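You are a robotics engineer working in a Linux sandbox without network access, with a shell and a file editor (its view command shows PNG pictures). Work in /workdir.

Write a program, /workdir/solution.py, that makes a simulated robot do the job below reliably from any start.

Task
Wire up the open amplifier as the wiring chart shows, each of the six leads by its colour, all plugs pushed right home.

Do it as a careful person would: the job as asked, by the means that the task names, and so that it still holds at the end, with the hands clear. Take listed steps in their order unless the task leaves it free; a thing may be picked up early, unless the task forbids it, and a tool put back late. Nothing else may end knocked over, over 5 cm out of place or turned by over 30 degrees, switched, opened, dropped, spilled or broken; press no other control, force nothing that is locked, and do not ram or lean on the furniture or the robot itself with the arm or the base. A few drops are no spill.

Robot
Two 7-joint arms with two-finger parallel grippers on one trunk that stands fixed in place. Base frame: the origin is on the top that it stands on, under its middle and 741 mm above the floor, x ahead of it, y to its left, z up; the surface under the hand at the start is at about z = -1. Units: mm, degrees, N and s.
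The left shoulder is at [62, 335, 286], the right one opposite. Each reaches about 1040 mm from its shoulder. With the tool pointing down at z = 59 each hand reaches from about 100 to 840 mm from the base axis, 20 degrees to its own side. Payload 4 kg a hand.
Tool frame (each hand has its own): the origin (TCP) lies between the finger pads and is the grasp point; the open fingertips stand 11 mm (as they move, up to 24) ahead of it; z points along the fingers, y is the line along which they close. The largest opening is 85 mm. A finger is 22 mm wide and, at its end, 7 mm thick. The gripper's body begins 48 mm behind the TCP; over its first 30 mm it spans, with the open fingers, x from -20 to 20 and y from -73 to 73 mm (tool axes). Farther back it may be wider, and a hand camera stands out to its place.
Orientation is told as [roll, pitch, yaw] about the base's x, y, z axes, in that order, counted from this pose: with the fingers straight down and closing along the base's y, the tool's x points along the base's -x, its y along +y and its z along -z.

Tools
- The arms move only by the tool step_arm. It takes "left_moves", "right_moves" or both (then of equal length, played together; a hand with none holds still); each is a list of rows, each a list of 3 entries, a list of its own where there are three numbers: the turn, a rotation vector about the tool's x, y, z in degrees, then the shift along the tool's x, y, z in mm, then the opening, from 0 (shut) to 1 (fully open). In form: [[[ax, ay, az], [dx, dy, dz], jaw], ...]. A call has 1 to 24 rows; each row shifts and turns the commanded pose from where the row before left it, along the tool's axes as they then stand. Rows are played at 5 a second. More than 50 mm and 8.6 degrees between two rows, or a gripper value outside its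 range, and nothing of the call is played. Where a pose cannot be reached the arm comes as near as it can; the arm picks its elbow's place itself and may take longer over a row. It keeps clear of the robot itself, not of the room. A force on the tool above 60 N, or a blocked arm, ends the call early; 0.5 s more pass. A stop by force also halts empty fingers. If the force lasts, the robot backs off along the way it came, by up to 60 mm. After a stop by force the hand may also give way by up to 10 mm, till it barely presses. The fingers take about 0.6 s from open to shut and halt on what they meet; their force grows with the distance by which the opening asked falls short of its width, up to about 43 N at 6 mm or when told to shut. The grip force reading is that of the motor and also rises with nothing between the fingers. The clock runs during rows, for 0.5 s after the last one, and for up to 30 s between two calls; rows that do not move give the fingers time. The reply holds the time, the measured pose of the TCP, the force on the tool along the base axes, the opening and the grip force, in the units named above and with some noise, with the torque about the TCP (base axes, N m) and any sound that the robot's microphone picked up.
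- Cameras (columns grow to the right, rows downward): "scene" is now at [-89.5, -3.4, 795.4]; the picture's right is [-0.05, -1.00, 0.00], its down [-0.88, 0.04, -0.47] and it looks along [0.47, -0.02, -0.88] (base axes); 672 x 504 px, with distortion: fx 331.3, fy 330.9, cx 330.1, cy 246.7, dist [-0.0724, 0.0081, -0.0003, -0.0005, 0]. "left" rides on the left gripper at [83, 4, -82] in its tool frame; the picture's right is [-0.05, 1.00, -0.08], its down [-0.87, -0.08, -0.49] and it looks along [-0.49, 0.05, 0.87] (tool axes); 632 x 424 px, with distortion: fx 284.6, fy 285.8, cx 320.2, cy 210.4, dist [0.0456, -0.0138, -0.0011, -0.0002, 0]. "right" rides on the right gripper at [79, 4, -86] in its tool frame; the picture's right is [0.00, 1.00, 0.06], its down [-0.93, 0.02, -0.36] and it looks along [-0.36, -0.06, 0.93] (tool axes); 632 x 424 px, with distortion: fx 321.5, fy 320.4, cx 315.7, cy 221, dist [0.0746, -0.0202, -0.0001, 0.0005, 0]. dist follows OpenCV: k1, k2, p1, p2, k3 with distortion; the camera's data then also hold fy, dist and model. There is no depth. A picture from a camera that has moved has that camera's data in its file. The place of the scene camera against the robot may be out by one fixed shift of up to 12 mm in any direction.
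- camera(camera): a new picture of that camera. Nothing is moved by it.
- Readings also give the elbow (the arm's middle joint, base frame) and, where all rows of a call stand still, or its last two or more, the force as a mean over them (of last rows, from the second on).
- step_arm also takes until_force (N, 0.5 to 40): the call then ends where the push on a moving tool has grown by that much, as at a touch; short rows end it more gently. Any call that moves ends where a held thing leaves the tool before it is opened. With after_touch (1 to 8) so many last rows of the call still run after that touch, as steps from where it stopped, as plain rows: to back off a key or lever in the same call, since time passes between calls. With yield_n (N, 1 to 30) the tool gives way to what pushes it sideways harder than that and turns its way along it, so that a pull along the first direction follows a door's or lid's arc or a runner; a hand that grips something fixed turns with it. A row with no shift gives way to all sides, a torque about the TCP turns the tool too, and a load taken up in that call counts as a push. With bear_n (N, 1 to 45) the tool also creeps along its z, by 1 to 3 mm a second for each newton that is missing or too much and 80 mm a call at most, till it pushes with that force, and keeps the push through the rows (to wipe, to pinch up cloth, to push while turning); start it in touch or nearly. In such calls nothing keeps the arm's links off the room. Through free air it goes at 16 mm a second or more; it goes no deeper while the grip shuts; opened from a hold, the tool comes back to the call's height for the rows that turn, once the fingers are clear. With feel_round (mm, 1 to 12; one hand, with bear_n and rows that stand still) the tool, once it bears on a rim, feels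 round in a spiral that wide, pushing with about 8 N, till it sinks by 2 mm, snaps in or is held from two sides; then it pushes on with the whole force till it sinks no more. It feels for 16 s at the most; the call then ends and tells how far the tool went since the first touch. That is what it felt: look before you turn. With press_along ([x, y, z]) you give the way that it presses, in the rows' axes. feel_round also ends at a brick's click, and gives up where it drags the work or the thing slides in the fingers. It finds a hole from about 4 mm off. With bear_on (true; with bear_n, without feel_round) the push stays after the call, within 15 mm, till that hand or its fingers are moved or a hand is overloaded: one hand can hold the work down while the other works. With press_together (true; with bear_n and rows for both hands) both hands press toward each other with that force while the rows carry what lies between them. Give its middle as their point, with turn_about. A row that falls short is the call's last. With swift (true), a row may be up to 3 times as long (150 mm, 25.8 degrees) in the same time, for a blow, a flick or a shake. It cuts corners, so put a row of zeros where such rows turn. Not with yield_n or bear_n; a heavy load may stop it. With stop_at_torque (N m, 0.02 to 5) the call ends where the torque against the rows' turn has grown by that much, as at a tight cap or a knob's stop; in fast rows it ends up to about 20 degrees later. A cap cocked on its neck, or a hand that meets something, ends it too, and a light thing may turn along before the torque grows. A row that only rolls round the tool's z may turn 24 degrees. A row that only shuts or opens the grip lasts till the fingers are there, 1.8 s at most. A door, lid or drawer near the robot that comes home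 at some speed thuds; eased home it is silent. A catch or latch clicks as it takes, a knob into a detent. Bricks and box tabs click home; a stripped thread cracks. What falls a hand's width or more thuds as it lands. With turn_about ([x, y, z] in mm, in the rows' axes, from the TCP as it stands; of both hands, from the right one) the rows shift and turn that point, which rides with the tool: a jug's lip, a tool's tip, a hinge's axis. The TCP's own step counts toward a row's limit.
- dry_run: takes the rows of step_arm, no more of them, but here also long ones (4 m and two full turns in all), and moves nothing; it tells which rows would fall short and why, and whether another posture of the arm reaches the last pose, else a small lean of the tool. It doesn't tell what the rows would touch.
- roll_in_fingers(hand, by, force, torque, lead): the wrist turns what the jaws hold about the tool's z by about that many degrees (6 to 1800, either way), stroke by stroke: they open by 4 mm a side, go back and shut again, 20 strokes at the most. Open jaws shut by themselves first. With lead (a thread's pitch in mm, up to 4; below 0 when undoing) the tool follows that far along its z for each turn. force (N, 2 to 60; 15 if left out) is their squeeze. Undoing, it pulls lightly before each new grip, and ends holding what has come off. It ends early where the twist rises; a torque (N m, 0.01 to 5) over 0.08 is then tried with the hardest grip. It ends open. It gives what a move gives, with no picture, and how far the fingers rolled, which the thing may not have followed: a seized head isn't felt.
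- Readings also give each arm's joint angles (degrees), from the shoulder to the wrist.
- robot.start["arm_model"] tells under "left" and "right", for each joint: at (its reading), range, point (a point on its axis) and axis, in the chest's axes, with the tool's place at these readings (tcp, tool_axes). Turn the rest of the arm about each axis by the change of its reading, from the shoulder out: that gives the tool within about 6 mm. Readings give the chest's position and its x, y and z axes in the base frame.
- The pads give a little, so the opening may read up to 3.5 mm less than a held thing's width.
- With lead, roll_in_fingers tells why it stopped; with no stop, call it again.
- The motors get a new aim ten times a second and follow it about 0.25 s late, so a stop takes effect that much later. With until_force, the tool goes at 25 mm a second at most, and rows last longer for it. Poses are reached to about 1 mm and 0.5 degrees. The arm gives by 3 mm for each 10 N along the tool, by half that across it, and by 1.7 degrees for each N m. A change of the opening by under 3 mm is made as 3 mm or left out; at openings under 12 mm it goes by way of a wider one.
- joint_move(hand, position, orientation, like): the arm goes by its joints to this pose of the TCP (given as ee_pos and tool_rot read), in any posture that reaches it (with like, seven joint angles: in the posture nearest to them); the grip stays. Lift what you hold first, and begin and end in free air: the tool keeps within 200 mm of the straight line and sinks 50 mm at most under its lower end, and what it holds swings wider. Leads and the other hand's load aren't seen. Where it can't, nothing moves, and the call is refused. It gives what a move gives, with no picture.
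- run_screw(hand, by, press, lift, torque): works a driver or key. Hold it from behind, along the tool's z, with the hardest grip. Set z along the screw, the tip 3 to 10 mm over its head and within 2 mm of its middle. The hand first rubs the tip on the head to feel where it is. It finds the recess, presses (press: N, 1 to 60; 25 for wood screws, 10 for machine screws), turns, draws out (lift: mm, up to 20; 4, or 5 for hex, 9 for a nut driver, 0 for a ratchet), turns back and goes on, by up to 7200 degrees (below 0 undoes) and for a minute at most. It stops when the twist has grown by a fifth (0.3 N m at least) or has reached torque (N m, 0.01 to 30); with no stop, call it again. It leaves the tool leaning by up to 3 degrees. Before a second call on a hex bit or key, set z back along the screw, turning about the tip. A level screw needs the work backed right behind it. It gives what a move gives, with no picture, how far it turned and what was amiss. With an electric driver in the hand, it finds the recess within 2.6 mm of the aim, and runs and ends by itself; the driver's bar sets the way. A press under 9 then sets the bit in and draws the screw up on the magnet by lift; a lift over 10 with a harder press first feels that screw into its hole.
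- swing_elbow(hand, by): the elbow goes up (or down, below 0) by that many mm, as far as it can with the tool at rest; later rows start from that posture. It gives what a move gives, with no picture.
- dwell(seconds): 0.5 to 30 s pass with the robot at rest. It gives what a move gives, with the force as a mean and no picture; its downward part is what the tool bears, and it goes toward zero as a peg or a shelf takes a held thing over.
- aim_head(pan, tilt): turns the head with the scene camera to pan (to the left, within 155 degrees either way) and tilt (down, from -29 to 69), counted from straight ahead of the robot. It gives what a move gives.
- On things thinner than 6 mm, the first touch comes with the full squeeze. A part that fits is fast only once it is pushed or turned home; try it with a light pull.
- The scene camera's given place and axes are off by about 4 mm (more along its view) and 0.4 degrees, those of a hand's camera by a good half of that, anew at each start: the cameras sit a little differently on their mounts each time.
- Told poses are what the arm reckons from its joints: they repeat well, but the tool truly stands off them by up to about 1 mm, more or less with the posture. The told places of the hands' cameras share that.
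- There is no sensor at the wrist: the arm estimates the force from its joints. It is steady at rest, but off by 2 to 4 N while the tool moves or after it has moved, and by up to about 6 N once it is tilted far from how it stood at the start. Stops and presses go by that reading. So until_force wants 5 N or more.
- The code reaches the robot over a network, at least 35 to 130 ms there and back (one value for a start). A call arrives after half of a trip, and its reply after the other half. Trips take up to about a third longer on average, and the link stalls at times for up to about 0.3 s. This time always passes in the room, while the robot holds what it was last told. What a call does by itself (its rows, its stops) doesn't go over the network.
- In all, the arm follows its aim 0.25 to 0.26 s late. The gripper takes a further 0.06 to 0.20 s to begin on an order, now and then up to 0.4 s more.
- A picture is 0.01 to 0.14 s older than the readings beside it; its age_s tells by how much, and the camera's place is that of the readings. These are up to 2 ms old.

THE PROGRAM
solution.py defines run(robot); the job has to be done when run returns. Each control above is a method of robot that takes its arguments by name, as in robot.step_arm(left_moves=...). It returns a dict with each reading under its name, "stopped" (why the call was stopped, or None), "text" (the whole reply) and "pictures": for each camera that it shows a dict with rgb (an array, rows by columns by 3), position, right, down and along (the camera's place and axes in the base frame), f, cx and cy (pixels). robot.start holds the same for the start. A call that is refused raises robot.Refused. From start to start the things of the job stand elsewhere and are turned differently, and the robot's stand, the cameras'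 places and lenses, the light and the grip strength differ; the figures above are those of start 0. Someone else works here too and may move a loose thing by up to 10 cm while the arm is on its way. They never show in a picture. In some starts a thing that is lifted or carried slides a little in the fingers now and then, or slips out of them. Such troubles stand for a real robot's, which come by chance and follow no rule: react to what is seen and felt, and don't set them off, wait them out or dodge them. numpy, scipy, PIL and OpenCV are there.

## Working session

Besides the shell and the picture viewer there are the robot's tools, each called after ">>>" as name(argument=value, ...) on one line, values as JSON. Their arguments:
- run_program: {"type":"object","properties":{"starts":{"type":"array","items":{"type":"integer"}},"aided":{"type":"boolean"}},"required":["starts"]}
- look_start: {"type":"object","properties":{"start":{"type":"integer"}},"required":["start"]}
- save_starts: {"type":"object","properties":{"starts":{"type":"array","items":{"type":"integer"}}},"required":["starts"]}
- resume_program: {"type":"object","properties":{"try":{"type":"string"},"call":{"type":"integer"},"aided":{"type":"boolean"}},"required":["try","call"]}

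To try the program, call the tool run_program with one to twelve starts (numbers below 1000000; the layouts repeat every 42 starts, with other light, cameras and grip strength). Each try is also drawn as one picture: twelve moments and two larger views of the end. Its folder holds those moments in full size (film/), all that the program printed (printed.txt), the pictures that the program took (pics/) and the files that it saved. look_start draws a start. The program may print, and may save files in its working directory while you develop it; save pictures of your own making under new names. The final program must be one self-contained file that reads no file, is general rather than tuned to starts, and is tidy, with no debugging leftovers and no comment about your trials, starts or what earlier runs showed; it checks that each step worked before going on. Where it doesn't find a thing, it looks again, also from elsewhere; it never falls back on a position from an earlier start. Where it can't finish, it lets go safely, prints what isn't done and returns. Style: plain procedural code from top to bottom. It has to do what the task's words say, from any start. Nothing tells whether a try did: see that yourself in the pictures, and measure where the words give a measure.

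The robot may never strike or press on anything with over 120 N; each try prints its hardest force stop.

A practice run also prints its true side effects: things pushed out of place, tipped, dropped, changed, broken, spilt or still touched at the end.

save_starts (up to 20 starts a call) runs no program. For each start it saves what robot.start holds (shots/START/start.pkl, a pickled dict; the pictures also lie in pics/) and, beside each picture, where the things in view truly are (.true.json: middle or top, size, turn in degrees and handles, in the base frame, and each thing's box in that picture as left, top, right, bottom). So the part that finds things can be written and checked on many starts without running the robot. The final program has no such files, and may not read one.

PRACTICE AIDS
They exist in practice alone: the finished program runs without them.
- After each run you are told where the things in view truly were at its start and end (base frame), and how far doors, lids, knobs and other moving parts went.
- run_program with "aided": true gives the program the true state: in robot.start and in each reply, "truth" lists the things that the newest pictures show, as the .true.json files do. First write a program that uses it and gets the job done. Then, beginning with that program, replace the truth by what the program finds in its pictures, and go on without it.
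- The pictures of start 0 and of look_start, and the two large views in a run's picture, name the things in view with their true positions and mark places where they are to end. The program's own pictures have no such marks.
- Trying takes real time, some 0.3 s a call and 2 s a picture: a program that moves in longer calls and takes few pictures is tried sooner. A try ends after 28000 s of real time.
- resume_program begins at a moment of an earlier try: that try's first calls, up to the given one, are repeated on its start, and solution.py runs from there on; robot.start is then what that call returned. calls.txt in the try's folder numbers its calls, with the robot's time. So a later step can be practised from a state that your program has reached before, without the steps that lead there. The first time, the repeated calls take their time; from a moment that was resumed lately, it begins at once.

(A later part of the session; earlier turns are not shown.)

```bash
cd /workdir && cut -c1-230 runs/012_start0/log.txt
```

```text
   84   62 study True [356.  38.] -4.4 -0.97 1.022 [array([-0.7,  0. ,  1.7]), array([-0.3,  0. , -3.8])] {'white': (0, 1), 'yellow': (7, 8), 'red': (4, 9), 'green': (2, 3), 'blue': (5, 10), 'purple': (6, 11)} ['white [ 510. -187.
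   84   63   pick None
   84   63   no view left [181.8 141.4   5.6]
   84   63   no view right [181.8 141.4   5.6]
   84   63   no view left [181.8 141.4   5.6]
   84   63   no view right [181.8 141.4   5.6]
   99   76 find yellow True #35 ['yellow [170. 130.] h-142 s1.80', 'yellow [188. 159.] h-90 s1.66'] [([190.0, 173.0, 5.0], 90), ([180.0, 138.0, 5.0], 90)]
   99   77   pick ('right', 'yellow [170. 130.] h-142 s1.80', 'lean 35 gap 22 cost 16.7 onward 14.2 sock 7')
  106   81     refine #38 (array([-0. ,  0.1]), 2)
  112   85     refine #43 (array([ 0.5, -0.4]), 0)
  112   85   take_up [10.7  0.  31.7] gap 13.1 corner z 0.89 [([190.0, 172.0, 5.0], 90), ([180.0, 138.0, 5.0], 90)] call 43
  112   85   route sock 7 side -149 way 108 [ 73.  49.   0. 129. 136.  53.   2.]
  112   86   no carry
  112   86   route sock 7 side -170 way 108 [ 81.  51.  -0. 114.  97.  52.  19.]
  112   86   no carry
  112   86   route sock 7 side 170 way 108 [83. 56. -0. 94. 69. 61. 34.]
  112   88   dry right hand would fall short: row 15, 16, 17 (row 15: the arm would meet the other arm; short by 37.0 mm and 7.0 degrees; another posture of the arm reaches the last pose)
  112   88   no carry
  112   88   route sock 8 side -59 way 180 [ 18.  55.   0.  98. -63.  64. -30.]
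  122  103   sight #48 [-0.7  1.8  0.2] [0, 1, 2, 3, 7, 8]
  122  103     true in hand [ 0.4 -0.4  0.9] tilt 0
  127  110     probe 7 [ 0.1 -0.   7.3] [-0.4, -0.9, 2.9] 13.1
  130  115     probe 7 [ 2.3 -0.5  6.7] [-1.5, -1.1, 2.4] 13.1
  130  117   heard snap
  132  117     probe 24 [ 1.6 -0.2 -1.3] [-2.3, -4.7, 22.2] 13.1
  133  119     probe 24 [ 0.8 -0.4 -4.5] [-7.7, -8.0, 38.0] 13.1
  133  119   PUSH 8 True call 56
  144  128 find yellow True #63 ['yellow [189.  16.] h-149 s1.80'] [([200.0, 22.0, 9.0], 68), ([387.0, 62.0, 56.0], 0)]
  144  128   pick None
  144  128   move None
  144  129   pick ('left', 'red [ 90. -56.] h142 s1.66', 'lean 55 gap 22 cost 11.8 onward 9.8 sock 4')
  160  139 find red True #68 ['red [116.   0.] h52 s1.80', 'red [ 85. -58.] h150 s1.72'] [([110.0, -8.0, 5.0], 90), ([99.0, -64.0, 5.0], 91)]
  160  140   pick ('left', 'red [ 85. -58.] h150 s1.72', 'lean 55 gap 22 cost 11.3 onward 9.8 sock 4')
  180  151     refine #71 (array([2.1, 0.2]), -3)
  185  155     refine #76 (array([ 0.2, -0.8]), -1)
  185  155   take_up [ 3.3  0.  34.7] gap 13.1 corner z 1.26 [([110.0, -8.0, 5.0], 90), ([99.0, -65.0, 5.0], 90)] call 76
  185  155   route sock 4 side -69 way 168 [58. 58. -0. 67.  7. 90. 10.]
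  196  172   sight #80 [-1.3  0.8 -0.8] [0, 1, 2, 3, 4, 7]
  196  172     true in hand [ 0.2 -0.5  1.9] tilt 1
  202  182     probe 7 [ 0.6 -0.9  4.8] [0.3, 1.4, 4.3] 13.1
  202  186   heard snap
  204  186     probe 24 [ 0.6 -0.8 -2.5] [1.3, 1.8, 0.5] 13.1
  206  188     probe 24 [ 0.6 -0.8 -2.6] [2.2, 2.1, 1.1] 13.1
  206  188   PUSH 4 True call 87
  218  198 find red True #94 ['red [178.  27.] h-157 s1.80'] [([191.0, 34.0, 9.0], 71), ([324.0, -7.0, 56.0], 1)]
  218  198   pick None
  218  198   move None
  218  199   pick ('left', 'blue [448. 297.] h-90 s1.80', 'lean 55 gap 22 cost 6.7 onward 5.1 sock 5')
  224  204 find blue True #97 ['blue [448. 297.] h-90 s1.80', 'blue [468. 222.] h-127 s1.80'] [([449.0, 311.0, 5.0], 90), ([476.0, 232.0, 5.0], 90)]
  224  205   pick ('left', 'blue [448. 297.] h-90 s1.80', 'lean 55 gap 22 cost 6.7 onward 5.1 sock 5')
  231  209     refine #100 (array([2.2, 0.7]), 2)
  238  214     refine #107 (array([0.1, 0.2]), -1)
  238  214   take_up [ 2.9  0.  34.8] gap 13.1 corner z 1.68 [([449.0, 311.0, 5.0], 90), ([476.0, 232.0, 5.0], 90)] call 107
  238  214   route sock 5 side -90 way 192 [68. 58.  0. 67. 12. 88. 18.]
  252  239   sight #112 [-1.2  1.  -0.9] [2, 3, 5, 6, 9, 10]
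  252  239     true in hand [0.5 0.1 2. ] tilt 1
  258  249     probe 7 [ 0.  -0.8  5.4] [0.7, 0.8, 4.6] 13.1
  258  251   heard snap
  260  251     probe 24 [ 0.5 -0.7 -2.2] [-1.7, 3.0, 26.2] 13.1
  261  253     probe 24 [ 0.5 -0.7 -4.9] [-4.5, 8.5, 45.5] 13.1
  261  253   PUSH 5 True call 120
  273  262 find blue True #127 ['blue [ 164. -109.] h-165 s1.80'] [([288.0, -47.0, 56.0], 0), ([177.0, -105.0, 9.0], 69)]
  273  262   pick ('right', 'blue [ 164. -109.] h-165 s1.80', 'lean 35 gap 22 cost 5.4 onward 0.0 sock 10')
  289  272     refine #133 (array([ 1. , -0.4]), 5)
  296  277     refine #139 (array([-0.1, -0.1]), -1)
  296  277   take_up [10.7 -0.1 31.7] gap 13.1 corner z 0.82 [([288.0, -47.0, 56.0], 0), ([177.0, -105.0, 9.0], 69)] call 139
  296  277   route sock 10 side -80 way False [  2.  50.   0. 122. -76.  57. -10.]
  309  302   sight #144 [-0.4  0.   0.5] [6, 9, 10, 11]
  309  302     true in hand [ 3.1 -0.1  1.6] tilt 22
  314  312     probe 7 [-0.  -0.8  6.1] [-2.4, -2.8, 6.4] 13.1
  316  315     probe 24 [-0.2 -0.8  5.5] [-0.9, -0.2, 0.2] 13.1
  317  319     probe 40 [ 3.8 -1.7 -7.4] [-0.4, -9.5, 17.1] 13.1
  319  323     probe 40 [ 4.6 -1.7 -8.4] [-0.4, -2.1, 1.3] 13.1
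  325  337     probe 7 [1.9 0.7 3.8] [-1.0, -1.5, 0.8] 13.1
  326  341     probe 24 [ 1.8 -0.4 -4.7] [-2.0, -5.3, 22.6] 13.1
  328  345     probe 40 [ 1.5 -0.3 -4.7] [-7.5, -16.9, 55.9] 13.1
  329  348     probe 40 [ 1.4 -0.3 -4.2] [-1.3, -0.8, 3.0] 13.1
  333  357     probe 7 [-2.6 -0.   3. ] [-0.4, -0.2, 1.3] 13.1
  335  362     probe 24 [-1.9 -0.2 -4.5] [0.0, -0.2, 1.5] 13.1
  337  367     probe 40 [-2.1 -0.2 -4.5] [-1.1, -0.3, 0.8] 13.1
  339  372     probe 40 [-1.6 -0.3 -4.5] [-0.9, -0.3, 2.2] 13.1
  344  385     probe 7 [-0.1  2.6  2.6] [-1.0, -0.7, 0.7] 13.1
  346  389     probe 24 [-0.5  2.1 -4.6] [-1.1, -0.9, 1.9] 13.1
  348  394     probe 40 [-0.7  2.3 -4.4] [-0.8, -1.2, 2.0] 13.1
  350  399     probe 40 [-1.4  2.4 -4.1] [-0.9, -0.7, 0.9] 13.1
  354  408     probe 7 [ 0.2 -1.9  2.6] [-0.6, -1.1, 0.8] 13.1
  356  413     probe 24 [ 0.3 -1.8 -4.5] [-1.7, -0.4, 0.5] 13.1
  358  418     probe 40 [ 0.9 -2.1 -4.5] [-0.6, -0.4, 0.6] 13.1
  360  424     probe 40 [ 0.7 -1.9 -4.5] [-1.3, -1.3, 1.0] 13.1
  365  437     probe 7 [ 4.2 -0.   3.6] [-0.9, -0.9, 0.7] 13.1
  367  442     probe 24 [ 3.5  0.2 -4.8] [-5.2, -4.6, 23.1] 13.1
  368  446     probe 40 [ 3.3  0.3 -4.9] [-9.1, -16.9, 56.1] 13.1
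  369  448     probe 40 [ 2.7  0.6 -4.4] [-1.4, -0.1, 1.9] 13.1
  372  455     probe 7 [-4.6  0.   3. ] [-1.9, -0.8, 0.9] 13.1
  374  460     probe 24 [-4.6 -0.3 -4.5] [0.0, -0.3, 0.2] 13.1
  376  465     probe 40 [-4.7  0.1 -4.4] [-0.5, -1.3, 2.1] 13.1
  378  470     probe 40 [-4.8 -0.8 -4. ] [-2.3, -0.5, 2.4] 13.1
  384  483     probe 7 [ 5.9 -0.3  3.3] [-1.2, -0.4, 0.5] 13.1
  385  488     probe 24 [ 6.2 -1.1 -8.2] [-0.6, -3.4, 19.0] 13.1
  387  493     probe 40 [  7.2  -1.5 -13.3] [-1.9, -10.4, 49.2] 13.1
  389  497     probe 40 [  7.6  -1.5 -14.3] [-0.8, -2.4, 1.4] 13.1
  392  505     probe 7 [-6.9 -0.1  3.2] [-2.1, -0.2, 1.5] 13.1
  394  510     probe 24 [-6.9 -0.3 -4.7] [-0.4, -0.9, 0.3] 13.1
  396  514     probe 40 [-7.  -0.2 -4.5] [-1.0, -0.7, 2.8] 13.1
  398  519     probe 40 [-7.2 -0.5 -4.2] [-1.4, -0.9, 0.7] 13.1
  399  521   PUSH 10 False call 215
  419  561   pick ('left', 'blue [ 164. -109.] h-165 s1.80', 'lean 35 gap 22 cost 6.2 onward 2.2 sock 10')
  429  568 find blue True #226 ['blue [213. -87.] h135 s1.67'] [([288.0, -47.0, 56.0], 0), ([220.0, -97.0, 17.0], 31)]
  429  568   pick None
  429  569   move None
  429  570   pick None
  435  574 find purple True #229 ['purple [ 405. -188.] h67 s1.80', 'purple [ 432. -257.] h59 s1.79'] []
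  435  575   pick ('right', 'purple [ 405. -188.] h67 s1.80', 'lean 55 gap 22 cost 6.7 onward 3.5 sock 6')
  462  590     refine #234 (array([-0.9,  2.9]), 4)
  470  595     refine #242 (array([-1.2,  0.5]), -1)
  470  595   take_up [ 4.  -0.  34.8] gap 13.1 corner z 0.83 [] call 242
  470  595   route sock 6 side -19 way 216 [ 23.  42.  -0. 107. -27.  61. -24.]
  482  616   sight #246 [-1.4 -0.4  0.3] [6]
  487  627     probe 7 [-0.2 -0.4  6.2] [-0.6, -0.4, 3.1] 13.1
  487  632   heard snap
  489  632     probe 24 [ 0.9 -0.5 -2.1] [-0.8, -1.0, 1.4] 13.1
  490  636     probe 24 [ 0.8 -0.5 -2.2] [-0.6, -1.7, 1.3] 13.1
  490  636   PUSH 6 True call 252
  504  649 find purple True #259 ['purple [ 180. -167.] h-120 s1.80'] []
  504  649   pick ('right', 'purple [ 180. -167.] h-120 s1.80', 'lean 35 gap 22 cost 4.4 onward 0.0 sock 11')
  509  652     refine #262 (array([-0.1, -1.8]), 3)
  514  657     refine #267 (array([1. , 0.7]), -1)
  514  657   take_up [ 9.6  0.  30.8] gap 13.1 corner z 0.8 [] call 267
  514  657   route sock 11 side -40 way False [  7.  58.  -0.  89. -37.  80. -24.]
  520  669   sight #270 [-0.9 -0.2  0.1] [3, 9, 10]
  526  679     probe 7 [-1.  -0.4  5.9] [-0.9, -1.7, 9.2] 13.1
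  527  682     probe 24 [ 5.6 -0.8 -7. ] [5.2, -8.8, 24.6] 13.1
  529  686     probe 40 [  7.   -0.2 -12. ] [5.4, -15.8, 56.3] 13.1
  530  690     probe 40 [  9.4   1.1 -12.6] [-0.3, -3.4, 2.0] 13.1
  535  702     probe 7 [ 1.7 -0.2  2. ] [0.9, -1.3, 3.0] 13.1
  537  706     probe 24 [  6.4  -0.1 -10.4] [3.0, -7.4, 15.7] 13.1
  539  711     probe 40 [  8.4  -0.2 -14.2] [4.6, -14.3, 46.9] 13.1
  540  715     probe 40 [  8.4  -0.1 -14.9] [0.1, -2.1, 3.8] 13.1
  543  725     probe 7 [-2.6 -0.4  2.5] [0.0, -2.0, 3.0] 13.1
  545  731     probe 24 [-2.5 -0.2 -3. ] [-0.4, -0.9, 3.9] 13.1
  547  737     probe 40 [-2.5 -0.3 -3. ] [-0.8, -1.8, 3.6] 13.1
  549  743     probe 40 [-2.5 -0.5 -2.9] [-1.0, -2.1, 1.5] 13.1
  553  755     probe 7 [-0.2  2.   3. ] [0.4, -2.0, 2.5] 13.1
  555  761     probe 24 [-0.  2. -3.] [0.3, -1.6, 3.0] 13.1
  557  766     probe 40 [-0.1  1.9 -2.9] [-0.3, -1.7, 3.8] 13.1
  558  772     probe 40 [ 0.1  1.7 -3. ] [-0.1, -1.1, 2.9] 13.1
  562  781     probe 7 [ 0.2 -2.7  2.9] [0.2, -0.8, 3.2] 13.1
  563  786     probe 24 [ 1.1 -3.  -2.8] [0.2, -1.6, 2.8] 13.1
  565  792     probe 40 [ 0.9 -3.2 -2.7] [-0.8, -1.0, 2.0] 13.1
  567  797     probe 40 [ 1.3 -2.9 -2.8] [-0.1, -2.2, 4.1] 13.1
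  570  807     probe 7 [4.  0.6 3.6] [-0.6, -0.8, 1.8] 13.1
  572  812     probe 24 [  7.2  -0.3 -11.5] [2.2, -5.5, 11.8] 13.1
  573  817     probe 40 [  9.7  -0.3 -16. ] [3.1, -14.5, 42.0] 13.1
  575  822     probe 40 [ 11.   -0.3 -17.8] [1.0, -2.8, 4.4] 13.1
  581  837     probe 7 [-4.5  0.9  3.9] [-0.3, -1.1, 2.3] 13.1
  583  843     probe 24 [-4.3  1.3 -2.9] [-0.3, -1.8, 3.0] 13.1
  585  849     probe 40 [-4.4  0.8 -2.9] [-1.5, -2.3, 3.0] 13.1
  586  854     probe 40 [-4.   0.8 -2.6] [-0.7, -1.8, 4.0] 13.1
  590  862     probe 7 [6.1 0.1 3.3] [-0.1, -1.0, 2.1] 13.1
  591  867     probe 24 [  8.9  -0.1 -13.6] [1.7, -5.5, 10.4] 13.1
  593  871     probe 40 [ 11.6  -0.1 -18.1] [3.2, -10.8, 40.8] 13.1
  595  876     probe 40 [ 11.3  -0.2 -17.9] [0.0, -1.4, 2.5] 13.1
  601  892     probe 7 [-6.4 -0.8  3.8] [-0.6, -0.5, 2.5] 13.1
  602  898     probe 24 [-6.1 -1.1 -2.9] [-0.4, -1.6, 3.3] 13.1
  604  904     probe 40 [-6.2 -1.4 -2.8] [-1.1, -1.4, 2.5] 13.1
  606  910     probe 40 [-6.9 -0.9 -2.8] [-0.8, -1.1, 1.8] 13.1
  607  912   PUSH 11 False call 337
  619  937   pick ('left', 'purple [ 180. -167.] h-120 s1.80', 'lean 35 gap 22 cost 5.1 onward 1.0 sock 11')
  642  950 find purple True #347 ['purple [ 219. -125.] h-45 s1.80'] []
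  642  950   pick None
  642  950   move None
  642  952   pick ('right', 'white [399. 226.] h-30 s1.80', 'lean 40 gap 22 cost 5.2 onward 3.3 sock 0')
  658  961 find white True #353 ['white [399. 226.] h-30 s1.79', 'white [437. 243.] h-45 s1.78'] [([391.0, 230.0, 5.0], 90), ([429.0, 251.0, 5.0], 90)]
  658  962   pick ('right', 'white [399. 226.] h-30 s1.79', 'lean 40 gap 22 cost 5.1 onward 3.2 sock 0')
  672  969     refine #357 (array([ 0.2, -0.4]), -3)
  679  974     refine #364 None
  679  974   take_up [ 8.7 -0.2 32.6] gap 13.1 corner z 0.88 [([391.0, 230.0, 5.0], 90), ([429.0, 251.0, 5.0], 90)] call 364
  679  974   route sock 0 side -140 way 59 [ 82.  45.   0. 128. 134.  45.   6.]
  692  994   sight #369 [0.4 2.6 0.5] [7]
  692  994     true in hand [-0.3 -0.4  0.9] tilt 1
  697 1003     probe 7 [-0.2 -0.2 11.7] [-2.0, 0.4, -2.2] 13.1
  703 1014     probe 7 [ 1.2 -0.4  8.3] [-0.9, 0.3, 1.6] 13.1
  703 1019   heard snap
  705 1019     probe 24 [ 1.1 -0.2 -2.2] [-2.2, 0.6, -0.2] 13.1
  706 1021     probe 24 [ 0.9 -0.1 -2.2] [-4.3, -6.5, 19.8] 13.1
  706 1021   PUSH 0 True call 381
  719 1031 find white True #388 ['white [421. 268.] h75 s1.80'] [([305.0, 166.0, 53.0], 0), ([418.0, 258.0, 8.0], 73)]
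  719 1031   pick None
  719 1031   move ('left', 'white [421. 268.] h75 s1.80', 'back 12 lean -25 flip 1 cost 2.1', array([407.1, 297.3,  25.9]))
  735 1041     refine #393 (array([ -2.9, -10.9]), 2)
  741 1045     refine #398 (array([ 2.9, 17.9]), 1)
  741 1045   take_up [32.  -1.   7.7] gap 13.1 corner z 1.22 [([305.0, 166.0, 53.0], 0), ([418.0, 258.0, 8.0], 73)] call 398
  756 1065 find white True #407 ['white [411. 298.] h75 s1.78'] [([305.0, 166.0, 53.0], 0), ([410.0, 289.0, 6.0], 87)]
  756 1065   pick ('left', 'white [411. 298.] h75 s1.78', 'lean 35 gap 22 cost 3.9 onward 1.1 sock 1')
  764 1070     refine #411 (array([0.6, 1.8]), -4)
  770 1081     refine #417 None
  770 1081   take_up [10.3 -0.  31.2] gap 13.1 corner z 0.69 [([305.0, 166.0, 53.0], 0), ([409.0, 289.0, 5.0], 90)] call 417
  770 1081   route sock 1 side -140 way False [ 86.  51.   0. 114.  47.  64.  13.]
  778 1099   sight #421 [0.3 2.6 0.4] [2, 7]
  778 1099     true in hand [-0.3 -0.6  1.2] tilt 1
  782 1110     probe 7 [-0.1  0.3 11.2] [1.4, -1.6, -1.2] 13.1
  788 1125     probe 7 [ 1.3 -0.3  7.8] [0.9, -0.4, 2.0] 13.1
  788 1130   heard snap
  790 1130     probe 24 [ 0.8 -0.3 -3.8] [-0.1, -0.8, -3.9] 13.1
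  791 1135     probe 24 [ 0.8 -0.2 -3.8] [-1.2, -0.8, -2.4] 13.1
  791 1135   PUSH 1 True call 432
  795 1143   pick ('right', 'green [ 337. -162.] h105 s1.77', 'lean 45 gap 22 cost 9.7 onward 7.6 sock 2')
  807 1150 find green True #438 ['green [ 276. -230.] h52 s1.80', 'green [ 337. -164.] h105 s1.80'] [([271.0, -236.0, 5.0], 90), ([341.0, -173.0, 5.0], 90)]
  807 1151   pick ('right', 'green [ 337. -164.] h105 s1.80', 'lean 45 gap 22 cost 9.7 onward 7.6 sock 2')
  813 1154     refine #441 (array([1. , 1.4]), -3)
  819 1158     refine #446 (array([-0.8, -0.1]), 0)
  819 1158   take_up [ 7.2 -1.  33.9] gap 13.1 corner z 1.07 [([271.0, -237.0, 5.0], 90), ([340.0, -173.0, 5.0], 90)] call 446
  819 1158   route sock 2 side -59 way 168 [ 27.  44.  -0. 117. -69.  49. -26.]
  829 1174   sight #450 [-1.1  0.8  0.9] [2]
  829 1174     true in hand [1.9 0.5 0.3] tilt 0
  834 1183     probe 7 [ 0.  -1.2  8.4] [0.6, -0.2, 3.4] 13.1
  834 1189   heard snap
  836 1189     probe 24 [ 0.2 -1.6 -2.5] [0.4, -0.1, 2.3] 13.1
  837 1193     probe 24 [ 0.1 -1.7 -2.6] [1.7, 0.7, 1.9] 13.1
  837 1193   PUSH 2 True call 455
  848 1204 find green True #462 ['green [110. 101.] h119 s1.80'] [([115.0, 92.0, 5.0], 90), ([296.0, 53.0, 53.0], 0)]
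  848 1204   pick None
  848 1205   move ('right', 'green [110. 101.] h119 s1.80', 'back 12 lean 0 flip -1 cost 4.3', array([129.4, 130.4,  23.5]))
  852 1207     refine #465 (array([-0. , -0.8]), 2)
  858 1211     refine #470 (array([-0.1, -0.9]), 1)
  858 1211   take_up [-11.7   0.2  18. ] gap 13.1 corner z 1.07 [([114.0, 92.0, 5.0], 90), ([296.0, 53.0, 53.0], 0)] call 470
  870 1225 find green True #479 ['green [122. 143.] h119 s1.79'] [([128.0, 133.0, 5.0], 90), ([296.0, 53.0, 53.0], 0)]
  870 1225   pick ('left', 'green [122. 143.] h119 s1.79', 'lean 40 gap 22 cost 5.1 onward 2.4 sock 3')
  902 1242     refine #486 (array([ 0.9, -1. ]), -3)
  908 1247     refine #492 (array([-0.1,  0.1]), -1)
  908 1247   take_up [ 8.2 -0.2 32.8] gap 13.1 corner z 1.37 [([128.0, 133.0, 5.0], 90), ([296.0, 53.0, 53.0], 0)] call 492
  908 1247   route sock 3 side -149 way False [ 90.  51.   0. 104.  46.  66.  24.]
  916 1265   sight #496 [ 0.5  1.9 -0.5] [3, 11]
  916 1265     true in hand [-0.3 -0.4  0.7] tilt 2
  920 1276     probe 7 [ 0.4 -0.9  8.9] [1.3, -2.3, 2.1] 13.1
  920 1282   heard snap
  922 1282     probe 24 [ 0.5 -0.7 -1.8] [0.7, -0.1, -0.2] 13.1
  924 1286     probe 24 [ 0.7 -0.7 -1.8] [1.0, -0.3, -0.1] 13.1
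  924 1286   PUSH 3 True call 502
  928 1293   pick None
  932 1296 find yellow True #508 ['yellow [182.   0.] h-142 s1.79'] [([193.0, 7.0, 8.0], 74), ([387.0, 62.0, 56.0], 0)]
  932 1296   pick None
  932 1297   move None
  932 1297   pick None
  934 1299 find red True #510 ['red [183.  24.] h-149 s1.78'] [([193.0, 28.0, 9.0], 68), ([324.0, -7.0, 56.0], 0)]
  934 1299   pick None
  934 1299   move None
  934 1299   pick None
  940 1303 find blue True #513 ['blue [219. -78.] h105 s1.68'] [([288.0, -47.0, 56.0], 0), ([223.0, -92.0, 15.0], 43)]
  940 1303   pick None
  940 1303   move None
  940 1303   pick None
  942 1306 find purple True #515 ['purple [ 219. -120.] h-30 s1.80'] []
  942 1306   pick None
  942 1306   move None
  951 1311 END {8: 'yellow', 4: 'red', 5: 'blue', 6: 'purple', 0: 'white', 1: 'white', 2: 'green', 3: 'green'}
```

```bash
cd /workdir && ls runs/012_start0 runs/012_start0/film; ls runs/012_start0/pics | grep png | tr '\n' ' '
```

```text
runs/012_start0:
calls.txt
film
film.png
log.pkl
log.txt
pics
printed.txt
solution.py

runs/012_start0/film:
00_0s.png
01_32s.png
02_81s.png
03_112s.png
04_164s.png
05_214s.png
06_307s.png
07_379s.png
08_540s.png
09_672s.png
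10_878s.png
11_951s.png
000_left.png 000_right.png 000_scene.png 004_right.png 007_right.png 010_right.png 013_right.png 016_right.png 018_right.png 020_right.png 025_left.png 028_left.png 031_left.png 033_left.png 036_left.png 038_left.png 042_right.png 044_right.png 047_right.png 051_right.png 056_right.png 063_right.png 081_right.png 087_left.png 092_left.png 097_left.png 102_left.png 118_left.png 121_left.png 125_left.png 132_left.png 138_left.png 155_left.png 162_right.png 168_right.png 174_right.png 262_left.png 265_left.png 271_right.png 279_right.png 283_right.png 297_right.png 300_right.png 306_right.png 309_right.png 390_left.png 396_right.png 401_right.png 408_right.png 413_right.png 433_right.png 438_left.png 443_left.png 453_left.png 457_left.png 463_left.png 467_left.png 485_right.png 488_right.png 493_right.png 498_right.png 510_right.png 513_right.png 518_right.png 527_right.png 535_left.png 541_left.png 545_left.png 558_left.png 560_left.png 563_left.png 565_left.png 567_left.png 
```

```bash
cd /workdir && grep -v "probe [24]" runs/012_start1/log.txt | awk '/probe 7/{n++; if(n>2) next} !/probe 7/{n=0} {print}' | cut -c1-200
```

```text
   94   68 study True [369.2 -16.7] 0.96 -3.27 1.073 [array([1. , 2.1, 2.5]), array([-1.3, -0.3, -1.8])] {'white': (0, 1), 'yellow': (7, 8), 'red': (4, 9), 'green': (2, 3), 'blue': (5, 10), 'purple': 
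   94   69   pick None
  102   74 find yellow True #30 ['yellow [258. 169.] h-30 s1.80', 'yellow [158. 101.] h-52 s1.80'] [([151.0, 111.0, 3.0], 90), ([245.0, 175.0, 3.0], 90)]
  102   75   pick None
  102   77   move ('right', 'yellow [158. 101.] h-52 s1.80', 'back 12 lean 0 flip -1 cost 13.8', array([ 76.8, 124. ,  21.5]))
  119   88     refine #36 (array([ 0. , -0.3]), 0)
  124   92     refine #41 (array([0.1, 0.3]), 0)
  124   92   take_up [-12.8  -0.   17.9] gap 13.6 corner z 1.27 [([151.0, 111.0, 3.0], 90), ([245.0, 175.0, 3.0], 90)] call 41
  146  112 find yellow True #51 ['yellow [258. 169.] h-30 s1.80', 'yellow [ 71. 114.] h-120 s1.80'] [([79.0, 126.0, 3.0], 90), ([245.0, 175.0, 3.0], 90)]
  146  113   pick ('right', 'yellow [ 71. 114.] h-120 s1.80', 'lean 40 gap 22 cost 15.7 onward 12.5 sock 7')
  153  118     refine #54 (array([ 0.5, -0.6]), -1)
  158  123     refine #59 (array([0. , 0.3]), 1)
  158  123   take_up [ 9.4  0.  32.8] gap 14.0 corner z 0.89 [([79.0, 126.0, 3.0], 90), ([245.0, 175.0, 3.0], 90)] call 59
  158  123   route sock 7 side -160 way 108 [ 73.  45.   0. 129. 122.  46.   7.]
  158  124   dry right hand would fall short: row 9, 10, 11, 12, 13, 14, 15, 16, 17, 18 (row 9: the arm would meet the other arm; short by 13.0 mm and 3.0 degrees; another posture of the 
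  158  124   no carry
  158  124   route sock 7 side 180 way 108 [ 79.  48.  -0. 113.  85.  49.  25.]
  158  124   no carry
  158  124   route sock 8 side -59 way 180 [ 14.  52.   0.  99. -56.  62. -32.]
  172  147   sight #65 [-0.4  0.1 -1.1] [0, 1, 2, 7, 8]
  172  147     true in hand [-1.1  0.2  1. ] tilt 1
  176  153     probe 7 [ 0.2 -0.7  8.1] [1.5, -1.4, 1.2] 13.6
  180  158     probe 7 [ 1.8 -0.6  6.9] [0.9, 0.4, -0.2] 13.6
  180  161   heard snap
  183  162   PUSH 8 True call 74
  195  171 find yellow True #81 ['yellow [187. -22.] h172 s1.80'] [([400.0, 10.0, 56.0], 1), ([202.0, -22.0, 9.0], 59)]
  195  172   pick ('right', 'yellow [187. -22.] h172 s1.80', 'lean 35 gap 22 cost 6.5 onward 3.0 sock 7')
  211  181     refine #84 (array([0.4, 1.2]), 5)
  216  185     refine #89 (array([0.7, 0. ]), -2)
  216  185   take_up [10.8  0.  31.8] gap 14.0 corner z 1.03 [([400.0, 10.0, 56.0], 1), ([202.0, -22.0, 9.0], 59)] call 89
  216  185   route sock 7 side 170 way False [ 81.  53.  -0. 104.  74.  59.  27.]
  222  196   sight #92 [ 1.1  0.5 -0.5] [7, 9, 10]
  222  196     true in hand [ 5.5 -0.4  0.8] tilt 31
  228  208     probe 7 [-0.3  0.6  5.7] [-1.4, 2.4, 2.5] 14.0
  237  231     probe 7 [2.1 0.6 4.1] [-0.5, 1.7, -0.8] 13.6
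  308  389   PUSH 7 False call 157
  320  409   pick ('left', 'yellow [187. -22.] h172 s1.80', 'lean 35 gap 22 cost 6.6 onward 3.4 sock 7')
  330  416 find yellow True #167 ['yellow [239. -13.] h105 s1.80'] [([400.0, 11.0, 56.0], 0), ([243.0, -28.0, 8.0], 64)]
  330  416   pick None
  330  416   move None
  330  417   pick ('right', 'red [ 273. -304.] h112 s1.80', 'lean 45 gap 22 cost 11.1 onward 9.1 sock 4')
  343  426 find red True #172 ['red [ 273. -304.] h112 s1.80', 'red [ 218. -291.] h82 s1.80'] [([215.0, -304.0, 3.0], 90), ([278.0, -315.0, 3.0], 90)]
  343  427   pick ('right', 'red [ 273. -304.] h112 s1.80', 'lean 45 gap 22 cost 11.1 onward 9.1 sock 4')
  349  431     refine #175 (array([0.2, 1.2]), 0)
  354  435     refine #180 (array([-0.1,  0.1]), 0)
  354  435   take_up [ 7.8 -0.1 34.2] gap 14.0 corner z 1.09 [([215.0, -304.0, 3.0], 90), ([278.0, -315.0, 3.0], 90)] call 180
  354  435   route sock 4 side -59 way 180 [  8.  44.   0. 115. -53.  55. -23.]
  364  451   sight #184 [ 0.5 -0.3 -1.2] [0, 1, 2, 3, 4, 7]
  364  451     true in hand [-0.3 -0.7  1. ] tilt 1
  371  462     probe 7 [ 0.3 -0.5  5.7] [1.4, -1.5, -2.1] 14.0
  371  464   heard snap
  374  466   PUSH 4 True call 192
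  386  475 find red True #199 ['red [131. -76.] h172 s1.80'] [([143.0, -77.0, 3.0], 90), ([341.0, -67.0, 56.0], 1)]
  386  475   pick ('right', 'red [131. -76.] h172 s1.80', 'lean 35 gap 22 cost 4.6 onward 1.6 sock 9')
  403  485     refine #202 (array([-0.6,  2. ]), -4)
  410  490     refine #209 (array([-0.4,  0.5]), 1)
  410  490   take_up [10.8 -0.  32.2] gap 13.6 corner z 1.34 [([142.0, -76.0, 3.0], 90), ([341.0, -67.0, 56.0], 1)] call 209
  410  490   route sock 9 side -50 way False [  9.  57.   0.  91. -46.  75. -28.]
  417  505   sight #213 [ 1.3 -0.4 -0.4] [1, 2, 3, 5, 7, 9]
  417  505     true in hand [ 0.9 -0.6  0.6] tilt 1
  424  514     probe 7 [-0.5 -1.2  7.7] [0.7, -0.8, 0.9] 13.6
  429  523     probe 7 [ 2.  -0.4  9. ] [0.2, -0.4, -0.7] 13.6
  440  543   heard snap
  444  545   PUSH 9 True call 239
  448  550   pick ('left', 'blue [581. 233.] h-75 s1.79', 'lean 55 gap 22 cost 5.1 onward 3.9 sock 5')
  461  558 find blue True #245 ['blue [581. 233.] h-75 s1.80', 'blue [466. 251.] h-127 s1.80'] [([476.0, 263.0, 3.0], 90), ([581.0, 246.0, 3.0], 90)]
  461  559   pick ('left', 'blue [581. 233.] h-75 s1.80', 'lean 55 gap 22 cost 5.1 onward 3.9 sock 5')
  478  569     refine #249 (array([-0.7, -3.5]), 1)
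  484  573     refine #255 (array([0.2, 0.4]), 0)
  484  573   take_up [ 4.6 -0.1 35.8] gap 14.0 corner z 1.24 [([476.0, 263.0, 3.0], 90), ([580.0, 246.0, 3.0], 90)] call 255
  484  573   route sock 5 side -10 way 192 [ 47.  62.   0.  57. -20.  90. -32.]
  497  595   sight #260 [-0.5  1.4  0.5] [3, 5, 6]
  497  595     true in hand [2.  1.4 0.6] tilt 1
  502  602     probe 7 [-0.1  0.7  6.2] [1.0, 1.1, 6.2] 14.0
  502  606   heard snap
  505  608   PUSH 5 True call 266
  516  618 find blue True #273 ['blue [ 126. -119.] h-157 s1.80'] [([141.0, -115.0, 5.0], 79), ([308.0, -113.0, 56.0], 1)]
  516  618   pick ('right', 'blue [ 126. -119.] h-157 s1.80', 'lean 35 gap 22 cost 3.0 onward 0.0 sock 10')
  530  626     refine #279 (array([ 1.8, -1. ]), -2)
  535  630     refine #284 (array([ 0.5, -0.4]), 0)
  535  630   take_up [11.1  0.1 32. ] gap 14.0 corner z 1.12 [([141.0, -115.0, 5.0], 79), ([308.0, -113.0, 56.0], 1)] call 284
  535  630   route sock 10 side -80 way False [ -7.  50.  -0. 117. -66.  59. -14.]
  548  656   sight #289 [ 0.4 -0.2 -0.7] [6, 10]
  548  656     true in hand [2.3 0.  1.4] tilt 11
  554  668     probe 7 [ 0.1 -0.8  7.4] [0.5, -1.0, 0.7] 13.6
  558  674     probe 7 [1.8 0.  6.4] [-0.6, -2.0, 5.2] 13.6
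  635  819   PUSH 10 False call 359
  654  859   pick ('left', 'blue [ 126. -119.] h-157 s1.80', 'lean 40 gap 22 cost 4.9 onward 3.0 sock 10')
  665  866 find blue True #370 ['blue [ 161. -108.] h142 s1.80'] [([174.0, -119.0, 3.0], 90), ([307.0, -112.0, 56.0], 3)]
  665  866   pick ('right', 'blue [ 161. -108.] h142 s1.80', 'lean 40 gap 22 cost 6.8 onward 0.0 sock 10')
  665  867   move ('left', 'blue [ 161. -108.] h142 s1.80', 'back 12 lean 25 flip 1 cost 2.0', array([134.4, -83.6,  23.9]))
  676  873     refine #373 (array([ 1.7, -2.1]), 0)
  681  876     refine #378 (array([ 0.5, -0.5]), 0)
  681  876   take_up [ 8.  -0.1 25.7] gap 14.0 corner z 0.82 [([174.0, -119.0, 3.0], 90), ([307.0, -112.0, 56.0], 3)] call 378
  694  894 find blue True #387 ['blue [128. -79.] h157 s1.80'] [([141.0, -86.0, 3.0], 90), ([307.0, -112.0, 56.0], 3)]
  694  894   pick ('left', 'blue [128. -79.] h157 s1.80', 'lean 40 gap 22 cost 5.8 onward 3.0 sock 10')
  694  895   move ('left', 'blue [128. -79.] h157 s1.80', 'back 12 lean 25 flip 1 cost 1.7', array([150.5, -28.9,  23.9]))
  700  898     refine #390 (array([1.5, 0.2]), -3)
  706  903     refine #396 (array([ 0.4, -0.3]), -1)
  706  903   take_up [ 7.4  0.1 25.6] gap 14.0 corner z 0.92 [([141.0, -86.0, 3.0], 90), ([307.0, -112.0, 56.0], 3)] call 396
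  717  915 find blue True #405 ['blue [141. -22.] h142 s1.80'] [([153.0, -32.0, 3.0], 90), ([307.0, -112.0, 56.0], 2)]
  717  915   pick ('right', 'blue [141. -22.] h142 s1.80', 'lean 35 gap 22 cost 4.1 onward 0.0 sock 10')
  742  929     refine #412 (array([ 1.2, -2.3]), 1)
  747  933     refine #417 (array([0.4, 0.1]), 0)
  747  933   take_up [11.4 -0.1 32. ] gap 13.6 corner z 1.09 [([153.0, -32.0, 3.0], 90), ([307.0, -112.0, 56.0], 2)] call 417
  747  933   route sock 10 side -80 way False [ -7.  50.  -0. 117. -66.  59. -14.]
  755  948   sight #421 [ 0.2  0.3 -0.6] [6, 10]
  755  948     true in hand [ 0.1 -0.1  0.6] tilt 2
  760  956     probe 7 [-0.4 -0.6  8. ] [2.8, -0.6, 1.7] 13.6
  764  963     probe 7 [ 1.1 -0.8  7. ] [0.8, -1.4, 0.4] 13.6
  841 1108   PUSH 10 False call 490
  854 1131   pick ('left', 'blue [141. -22.] h142 s1.80', 'lean 40 gap 22 cost 6.6 onward 3.0 sock 10')
  865 1137 find blue True #500 ['blue [160. -31.] h127 s1.80'] [([169.0, -42.0, 3.0], 90), ([308.0, -112.0, 56.0], 0)]
  865 1137   pick ('left', 'blue [160. -31.] h127 s1.80', 'lean 40 gap 22 cost 6.8 onward 3.0 sock 10')
  865 1138   move ('left', 'blue [160. -31.] h127 s1.80', 'back 12 lean 0 flip -1 cost 1.7', array([178.4,  21. ,  21.5]))
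  874 1143     refine #503 (array([0.1, 1.3]), -4)
  880 1147     refine #508 (array([-0.5, -0.6]), 1)
  880 1147   take_up [-13.8   0.   17.4] gap 13.6 corner z 0.77 [([169.0, -43.0, 3.0], 90), ([308.0, -112.0, 56.0], 0)] call 508
  891 1160 find blue True #517 ['blue [178.  29.] h127 s1.80'] [([186.0, 16.0, 3.0], 90), ([308.0, -112.0, 56.0], 0)]
  891 1160   pick ('right', 'blue [178.  29.] h127 s1.80', 'lean 35 gap 22 cost 5.5 onward 0.0 sock 10')
  891 1161   move ('right', 'blue [178.  29.] h127 s1.80', 'back 12 lean 0 flip -1 cost 2.2', array([171.4,   6. ,  21.5]))
  914 1173     refine #523 (array([ 0.8, -4.1]), 2)
  921 1177     refine #530 (array([0.2, 0.3]), 0)
  921 1177   take_up [-13.8  -0.1  17.9] gap 13.6 corner z 1.27 [([186.0, 16.0, 3.0], 90), ([308.0, -112.0, 56.0], 0)] call 530
  929 1189   pick ('right', 'purple [ 477. -221.] h75 s1.47', 'lean 35 gap 22 cost 7.3 onward 4.0 sock 6')
  935 1193 find purple True #540 ['purple [ 566. -279.] h82 s1.80', 'purple [ 476. -219.] h82 s1.79'] []
  935 1194   pick ('right', 'purple [ 566. -279.] h82 s1.80', 'lean 35 gap 22 cost 4.9 onward 4.0 sock 6')
  951 1202     refine #544 (array([2.6, 2.8]), -2)
  956 1206     refine #549 (array([ 0.5, -0.1]), 0)
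  956 1206   take_up [10.9  0.3 31.8] gap 14.0 corner z 1.03 [] call 549
  956 1206   route sock 6 side -50 way 192 [ -5.  51.   0. 111. -39.  68. -13.]
  967 1223   sight #553 [0. 0. 0.] []
  974 1234     probe 7 [ 0.7 -0.   6.9] [1.9, -2.1, -1.8] 14.0
  974 1237   heard snap
  977 1240   PUSH 6 True call 561
  989 1249 find purple True #568 ['purple [ 119. -223.] h-165 s1.80'] []
  989 1249   pick ('right', 'purple [ 119. -223.] h-165 s1.80', 'lean 40 gap 22 cost 3.6 onward 0.1 sock 11')
 1008 1260     refine #572 (array([1.3, 1.2]), -1)
 1013 1264     refine #577 (array([ 0.2, -0. ]), 0)
 1013 1264   take_up [ 9.3 -0.  33. ] gap 14.0 corner z 1.09 [] call 577
 1013 1264   route sock 11 side -90 way False [-13.  45.   0. 125. -70.  53. -12.]
 1025 1287   sight #582 [ 1.2 -0.5 -0.8] [2, 10, 11]
 1031 1297     probe 7 [-0.2 -0.7  7. ] [0.1, -0.2, 0.9] 14.0
 1031 1300   heard snap
 1034 1302   PUSH 11 True call 589
 1039 1307   pick None
 1046 1312 find white True #596 ['white [373. 192.] h-67 s1.78', 'white [449. 215.] h-45 s1.78'] [([370.0, 200.0, 3.0], 90), ([440.0, 222.0, 3.0], 90)]
 1046 1314   pick None
 1046 1315   move ('right', 'white [449. 215.] h-45 s1.78', 'back 12 lean 0 flip 1 cost 3.1', array([473.3, 232.8,  21.5]))
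 1057 1321     refine #599 (array([-5.6,  2.7]), -2)
 1063 1325     refine #604 None
 1063 1325   take_up [13.1  0.1 17.7] gap 13.6 corner z 1.07 [([370.0, 200.0, 3.0], 90), ([439.0, 222.0, 3.0], 90)] call 604
 1078 1340 find white True #613 ['white [474. 215.] h-82 s1.78', 'white [387. 205.] h-105 s1.71'] [([390.0, 217.0, 3.0], 90), ([472.0, 225.0, 3.0], 90)]
 1078 1341   pick ('left', 'white [474. 215.] h-82 s1.78', 'lean 35 gap 22 cost 2.9 onward 2.1 sock 0')
 1107 1356     refine #618 (array([-4.1, -3.6]), 0)
 1112 1360     refine #623 None
 1112 1360   take_up [11.   0.1 31.7] gap 14.0 corner z 1.01 [([390.0, 217.0, 3.0], 90), ([471.0, 224.0, 3.0], 90)] call 623
 1112 1360   route sock 0 side -130 way 108 [ 81.  52.   0. 109.  42.  69.  15.]
 1122 1375   sight #627 [ 1.7 -1.6  1.6] [0]
 1122 1375     true in hand [ 0.1  1.2 -1.3] tilt 2
 1127 1386     probe 7 [-0.2  0.8  9.2] [0.0, 0.8, 5.5] 14.0
 1127 1389   heard snap
 1130 1392   PUSH 0 True call 634
 1144 1401 find white True #641 ['white [291. 278.] h119 s1.70'] [([298.0, 270.0, 4.0], 86), ([304.0, 111.0, 53.0], 1)]
 1144 1402   pick ('left', 'white [291. 278.] h119 s1.70', 'lean 35 gap 22 cost 3.0 onward 0.0 sock 1')
 1161 1411     refine #644 (array([0. , 2.4]), -1)
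 1166 1416     refine #649 None
 1166 1416   take_up [11.  -0.2 32.6] gap 14.0 corner z 1.79 [([298.0, 270.0, 4.0], 86), ([304.0, 111.0, 53.0], 1)] call 649
 1166 1416   route sock 1 side -140 way False [ 86.  53.   0. 103.  45.  71.  20.]
 1179 1443   sight #654 [ 1.4 -1.8  1.3] [1, 2]
 1179 1443     true in hand [0.4 1.8 0.7] tilt 3
 1185 1456     probe 7 [ 0.  -0.   8.4] [-1.0, 1.8, 4.3] 14.0
 1185 1462   heard snap
 1189 1466   PUSH 1 True call 662
 1193 1473   pick ('right', 'green [ 312. -233.] h150 s1.80', 'lean 55 gap 22 cost 7.5 onward 5.7 sock 3')
 1206 1482 find green True #668 ['green [ 312. -233.] h150 s1.80', 'green [ 305. -277.] h135 s1.80'] [([312.0, -285.0, 3.0], 90), ([323.0, -239.0, 3.0], 90)]
 1206 1483   pick ('right', 'green [ 312. -233.] h150 s1.80', 'lean 55 gap 22 cost 7.5 onward 5.7 sock 3')
 1212 1486     refine #671 (array([ 1.1, -0.2]), -3)
 1218 1491     refine #677 (array([ 0.2, -0. ]), 0)
 1218 1491   take_up [ 4.8 -0.1 35.4] gap 14.0 corner z 0.84 [([312.0, -285.0, 3.0], 90), ([323.0, -239.0, 3.0], 90)] call 677
 1218 1491   route sock 3 side 70 way 192 [56. 50. -0. 87.  8. 78. 10.]
 1226 1506   sight #681 [ 1.6 -0.4  0.5] [3]
 1226 1506     true in hand [ 0.3  0.2 -0. ] tilt 1
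 1232 1522     probe 7 [0.4 0.  9.1] [-0.4, -1.8, 1.9] 14.0
 1232 1528   heard snap
 1236 1534   PUSH 3 True call 689
 1250 1554 find green True #696 ['green [ 153. -139.] h165 s1.80'] [([166.0, -141.0, 5.0], 77), ([294.0, -67.0, 53.0], 1)]
 1250 1554   pick ('left', 'green [ 153. -139.] h165 s1.80', 'lean 35 gap 22 cost 6.9 onward 3.4 sock 2')
 1272 1570     refine #702 (array([0.4, 2.1]), -1)
 1277 1582     refine #707 (array([-0.4, -0.6]), -1)
 1277 1582   take_up [11.7 -0.2 31.6] gap 14.0 corner z 0.42 [([166.0, -141.0, 5.0], 77), ([294.0, -68.0, 53.0], 0)] call 707
 1277 1582   route sock 2 side -160 way False [ 75.  55. -25. 110.  69.  80.  11.]
 1277 1582   dry left hand would fall short: row 9, 10, 11, 12, 13 (row 9: the arm would meet the other arm; short by 8.0 mm and 10.0 degrees; another posture of the arm reaches the last 
 1285 1602   sight #712 [ 1.1 -1.2  1.6] [2]
 1285 1602     true in hand [ 0.1  1.3 -1.1] tilt 12
 1291 1616     probe 7 [-0.2  0.3 13. ] [0.6, 0.3, 1.8] 13.6
 1294 1624     probe 7 [ 2.8 -0.  12.5] [0.3, 0.0, 0.8] 13.6
 1352 1775   PUSH 2 False call 770
 1364 1800   pick ('right', 'green [ 153. -139.] h165 s1.80', 'lean 35 gap 22 cost 7.8 onward 3.3 sock 2')
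 1382 1810 find green True #780 ['green [ 177. -145.] h-165 s1.80'] [([186.0, -143.0, 6.0], 70), ([294.0, -68.0, 53.0], 0)]
 1382 1810   pick None
 1382 1811   move ('left', 'green [ 177. -145.] h-165 s1.80', 'back 12 lean 0 flip 1 cost 3.6', array([ 120.2, -145.5,   21.5]))
 1400 1821     refine #786 (array([0.7, 2.2]), 0)
 1406 1825     refine #791 (array([1.1, 1. ]), -3)
 1406 1825   take_up [12.2  0.5 17. ] gap 13.6 corner z 0.37 [([186.0, -143.0, 6.0], 70), ([294.0, -68.0, 53.0], 0)] call 791
 1417 1840 find green True #800 ['green [ 124. -147.] h-157 s1.78'] [([135.0, -145.0, 5.0], 82), ([294.0, -68.0, 53.0], 0)]
 1417 1840   pick ('left', 'green [ 124. -147.] h-157 s1.78', 'lean 40 gap 22 cost 5.6 onward 2.7 sock 2')
 1422 1843     refine #803 (array([-2.6,  0.6]), -3)
 1428 1848     refine #809 (array([ 0.1, -0.6]), -1)
 1428 1848   take_up [ 9.8 -0.  32.9] gap 14.0 corner z 0.76 [([135.0, -145.0, 4.0], 82), ([294.0, -68.0, 53.0], 0)] call 809
 1428 1848   route sock 2 side -160 way False [ 89.  48.   0. 111.  57.  59.  23.]
 1434 1861   sight #812 [ 1.  -0.7  1.5] [2]
 1434 1861     true in hand [-0.8  0.5 -1. ] tilt 6
 1438 1870     probe 7 [ 1.3 -0.4 11.8] [0.2, -0.1, 1.1] 14.0
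 1441 1878     probe 7 [2.  0.1 8.8] [0.1, 0.6, 4.9] 13.6
 1441 1884   heard snap
 1444 1888   PUSH 2 True call 820
 1448 1894   pick None
 1456 1899 find yellow True #827 ['yellow [244. -11.] h90 s1.37'] [([400.0, 11.0, 56.0], 0), ([244.0, -23.0, 8.0], 67)]
 1456 1899   pick None
 1456 1899   move None
 1459 1902 find blue True #829 ['blue [162.  15.] h127 s1.80'] [([172.0, 3.0, 3.0], 90), ([307.0, -112.0, 56.0], 2)]
 1459 1902   pick ('left', 'blue [162.  15.] h127 s1.80', 'lean 40 gap 22 cost 8.5 onward 3.6 sock 10')
 1459 1902   move ('left', 'blue [162.  15.] h127 s1.80', 'back 12 lean 25 flip 1 cost 5.4', array([ 109.7, -110.4,   23.9]))
 1472 1909     refine #832 (array([ 3.2, -0.4]), -4)
 1477 1913     refine #837 (array([ 0.1, -0.9]), 0)
 1477 1913   take_up [ 7.9  0.  25.9] gap 14.0 corner z 1.02 [([172.0, 3.0, 3.0], 90), ([307.0, -112.0, 56.0], 2)] call 837
 1490 1929 find blue True #846 ['blue [ 119. -103.] h165 s1.80'] [([134.0, -108.0, 3.0], 90), ([307.0, -112.0, 56.0], 2)]
 1490 1929   pick ('left', 'blue [ 119. -103.] h165 s1.80', 'lean 40 gap 22 cost 6.3 onward 3.6 sock 10')
 1495 1933     refine #849 (array([ 0.7, -0.5]), 0)
 1501 1937     refine #855 (array([-0.2, -0.7]), -1)
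 1501 1937   take_up [10.1 -0.1 33.3] gap 13.6 corner z 0.8 [([134.0, -109.0, 3.0], 90), ([307.0, -112.0, 56.0], 2)] call 855
 1501 1937   route sock 10 side -160 way False [79. 55. -0. 88. 58. 64. 41.]
 1506 1949   sight #858 [ 0.6 -0.2  1.2] [10]
 1506 1949     true in hand [-2.2 -0.  -0.5] tilt 1
 1510 1959     probe 7 [-0.3  0.3  7.6] [-0.6, 1.6, 8.4] 13.6
 1515 1974     probe 7 [ 1.  -0.4  6.6] [1.8, 0.5, 2.7] 13.6
 1586 2165   PUSH 10 False call 927
 1586 2186   heard pop
 1597 2202   pick ('right', 'blue [ 119. -103.] h165 s1.80', 'lean 45 gap 22 cost 8.8 onward 3.0 sock 10')
 1625 2244 find blue False #943 [] [([315.0, 510.0, 494.0], 18), ([299.0, 536.0, 454.0], 15)]
 1632 2253 END {8: 'yellow', 4: 'red', 9: 'red', 5: 'blue', 6: 'purple', 11: 'purple', 0: 'white', 1: 'white', 3: 'green', 2: 'green'}
```

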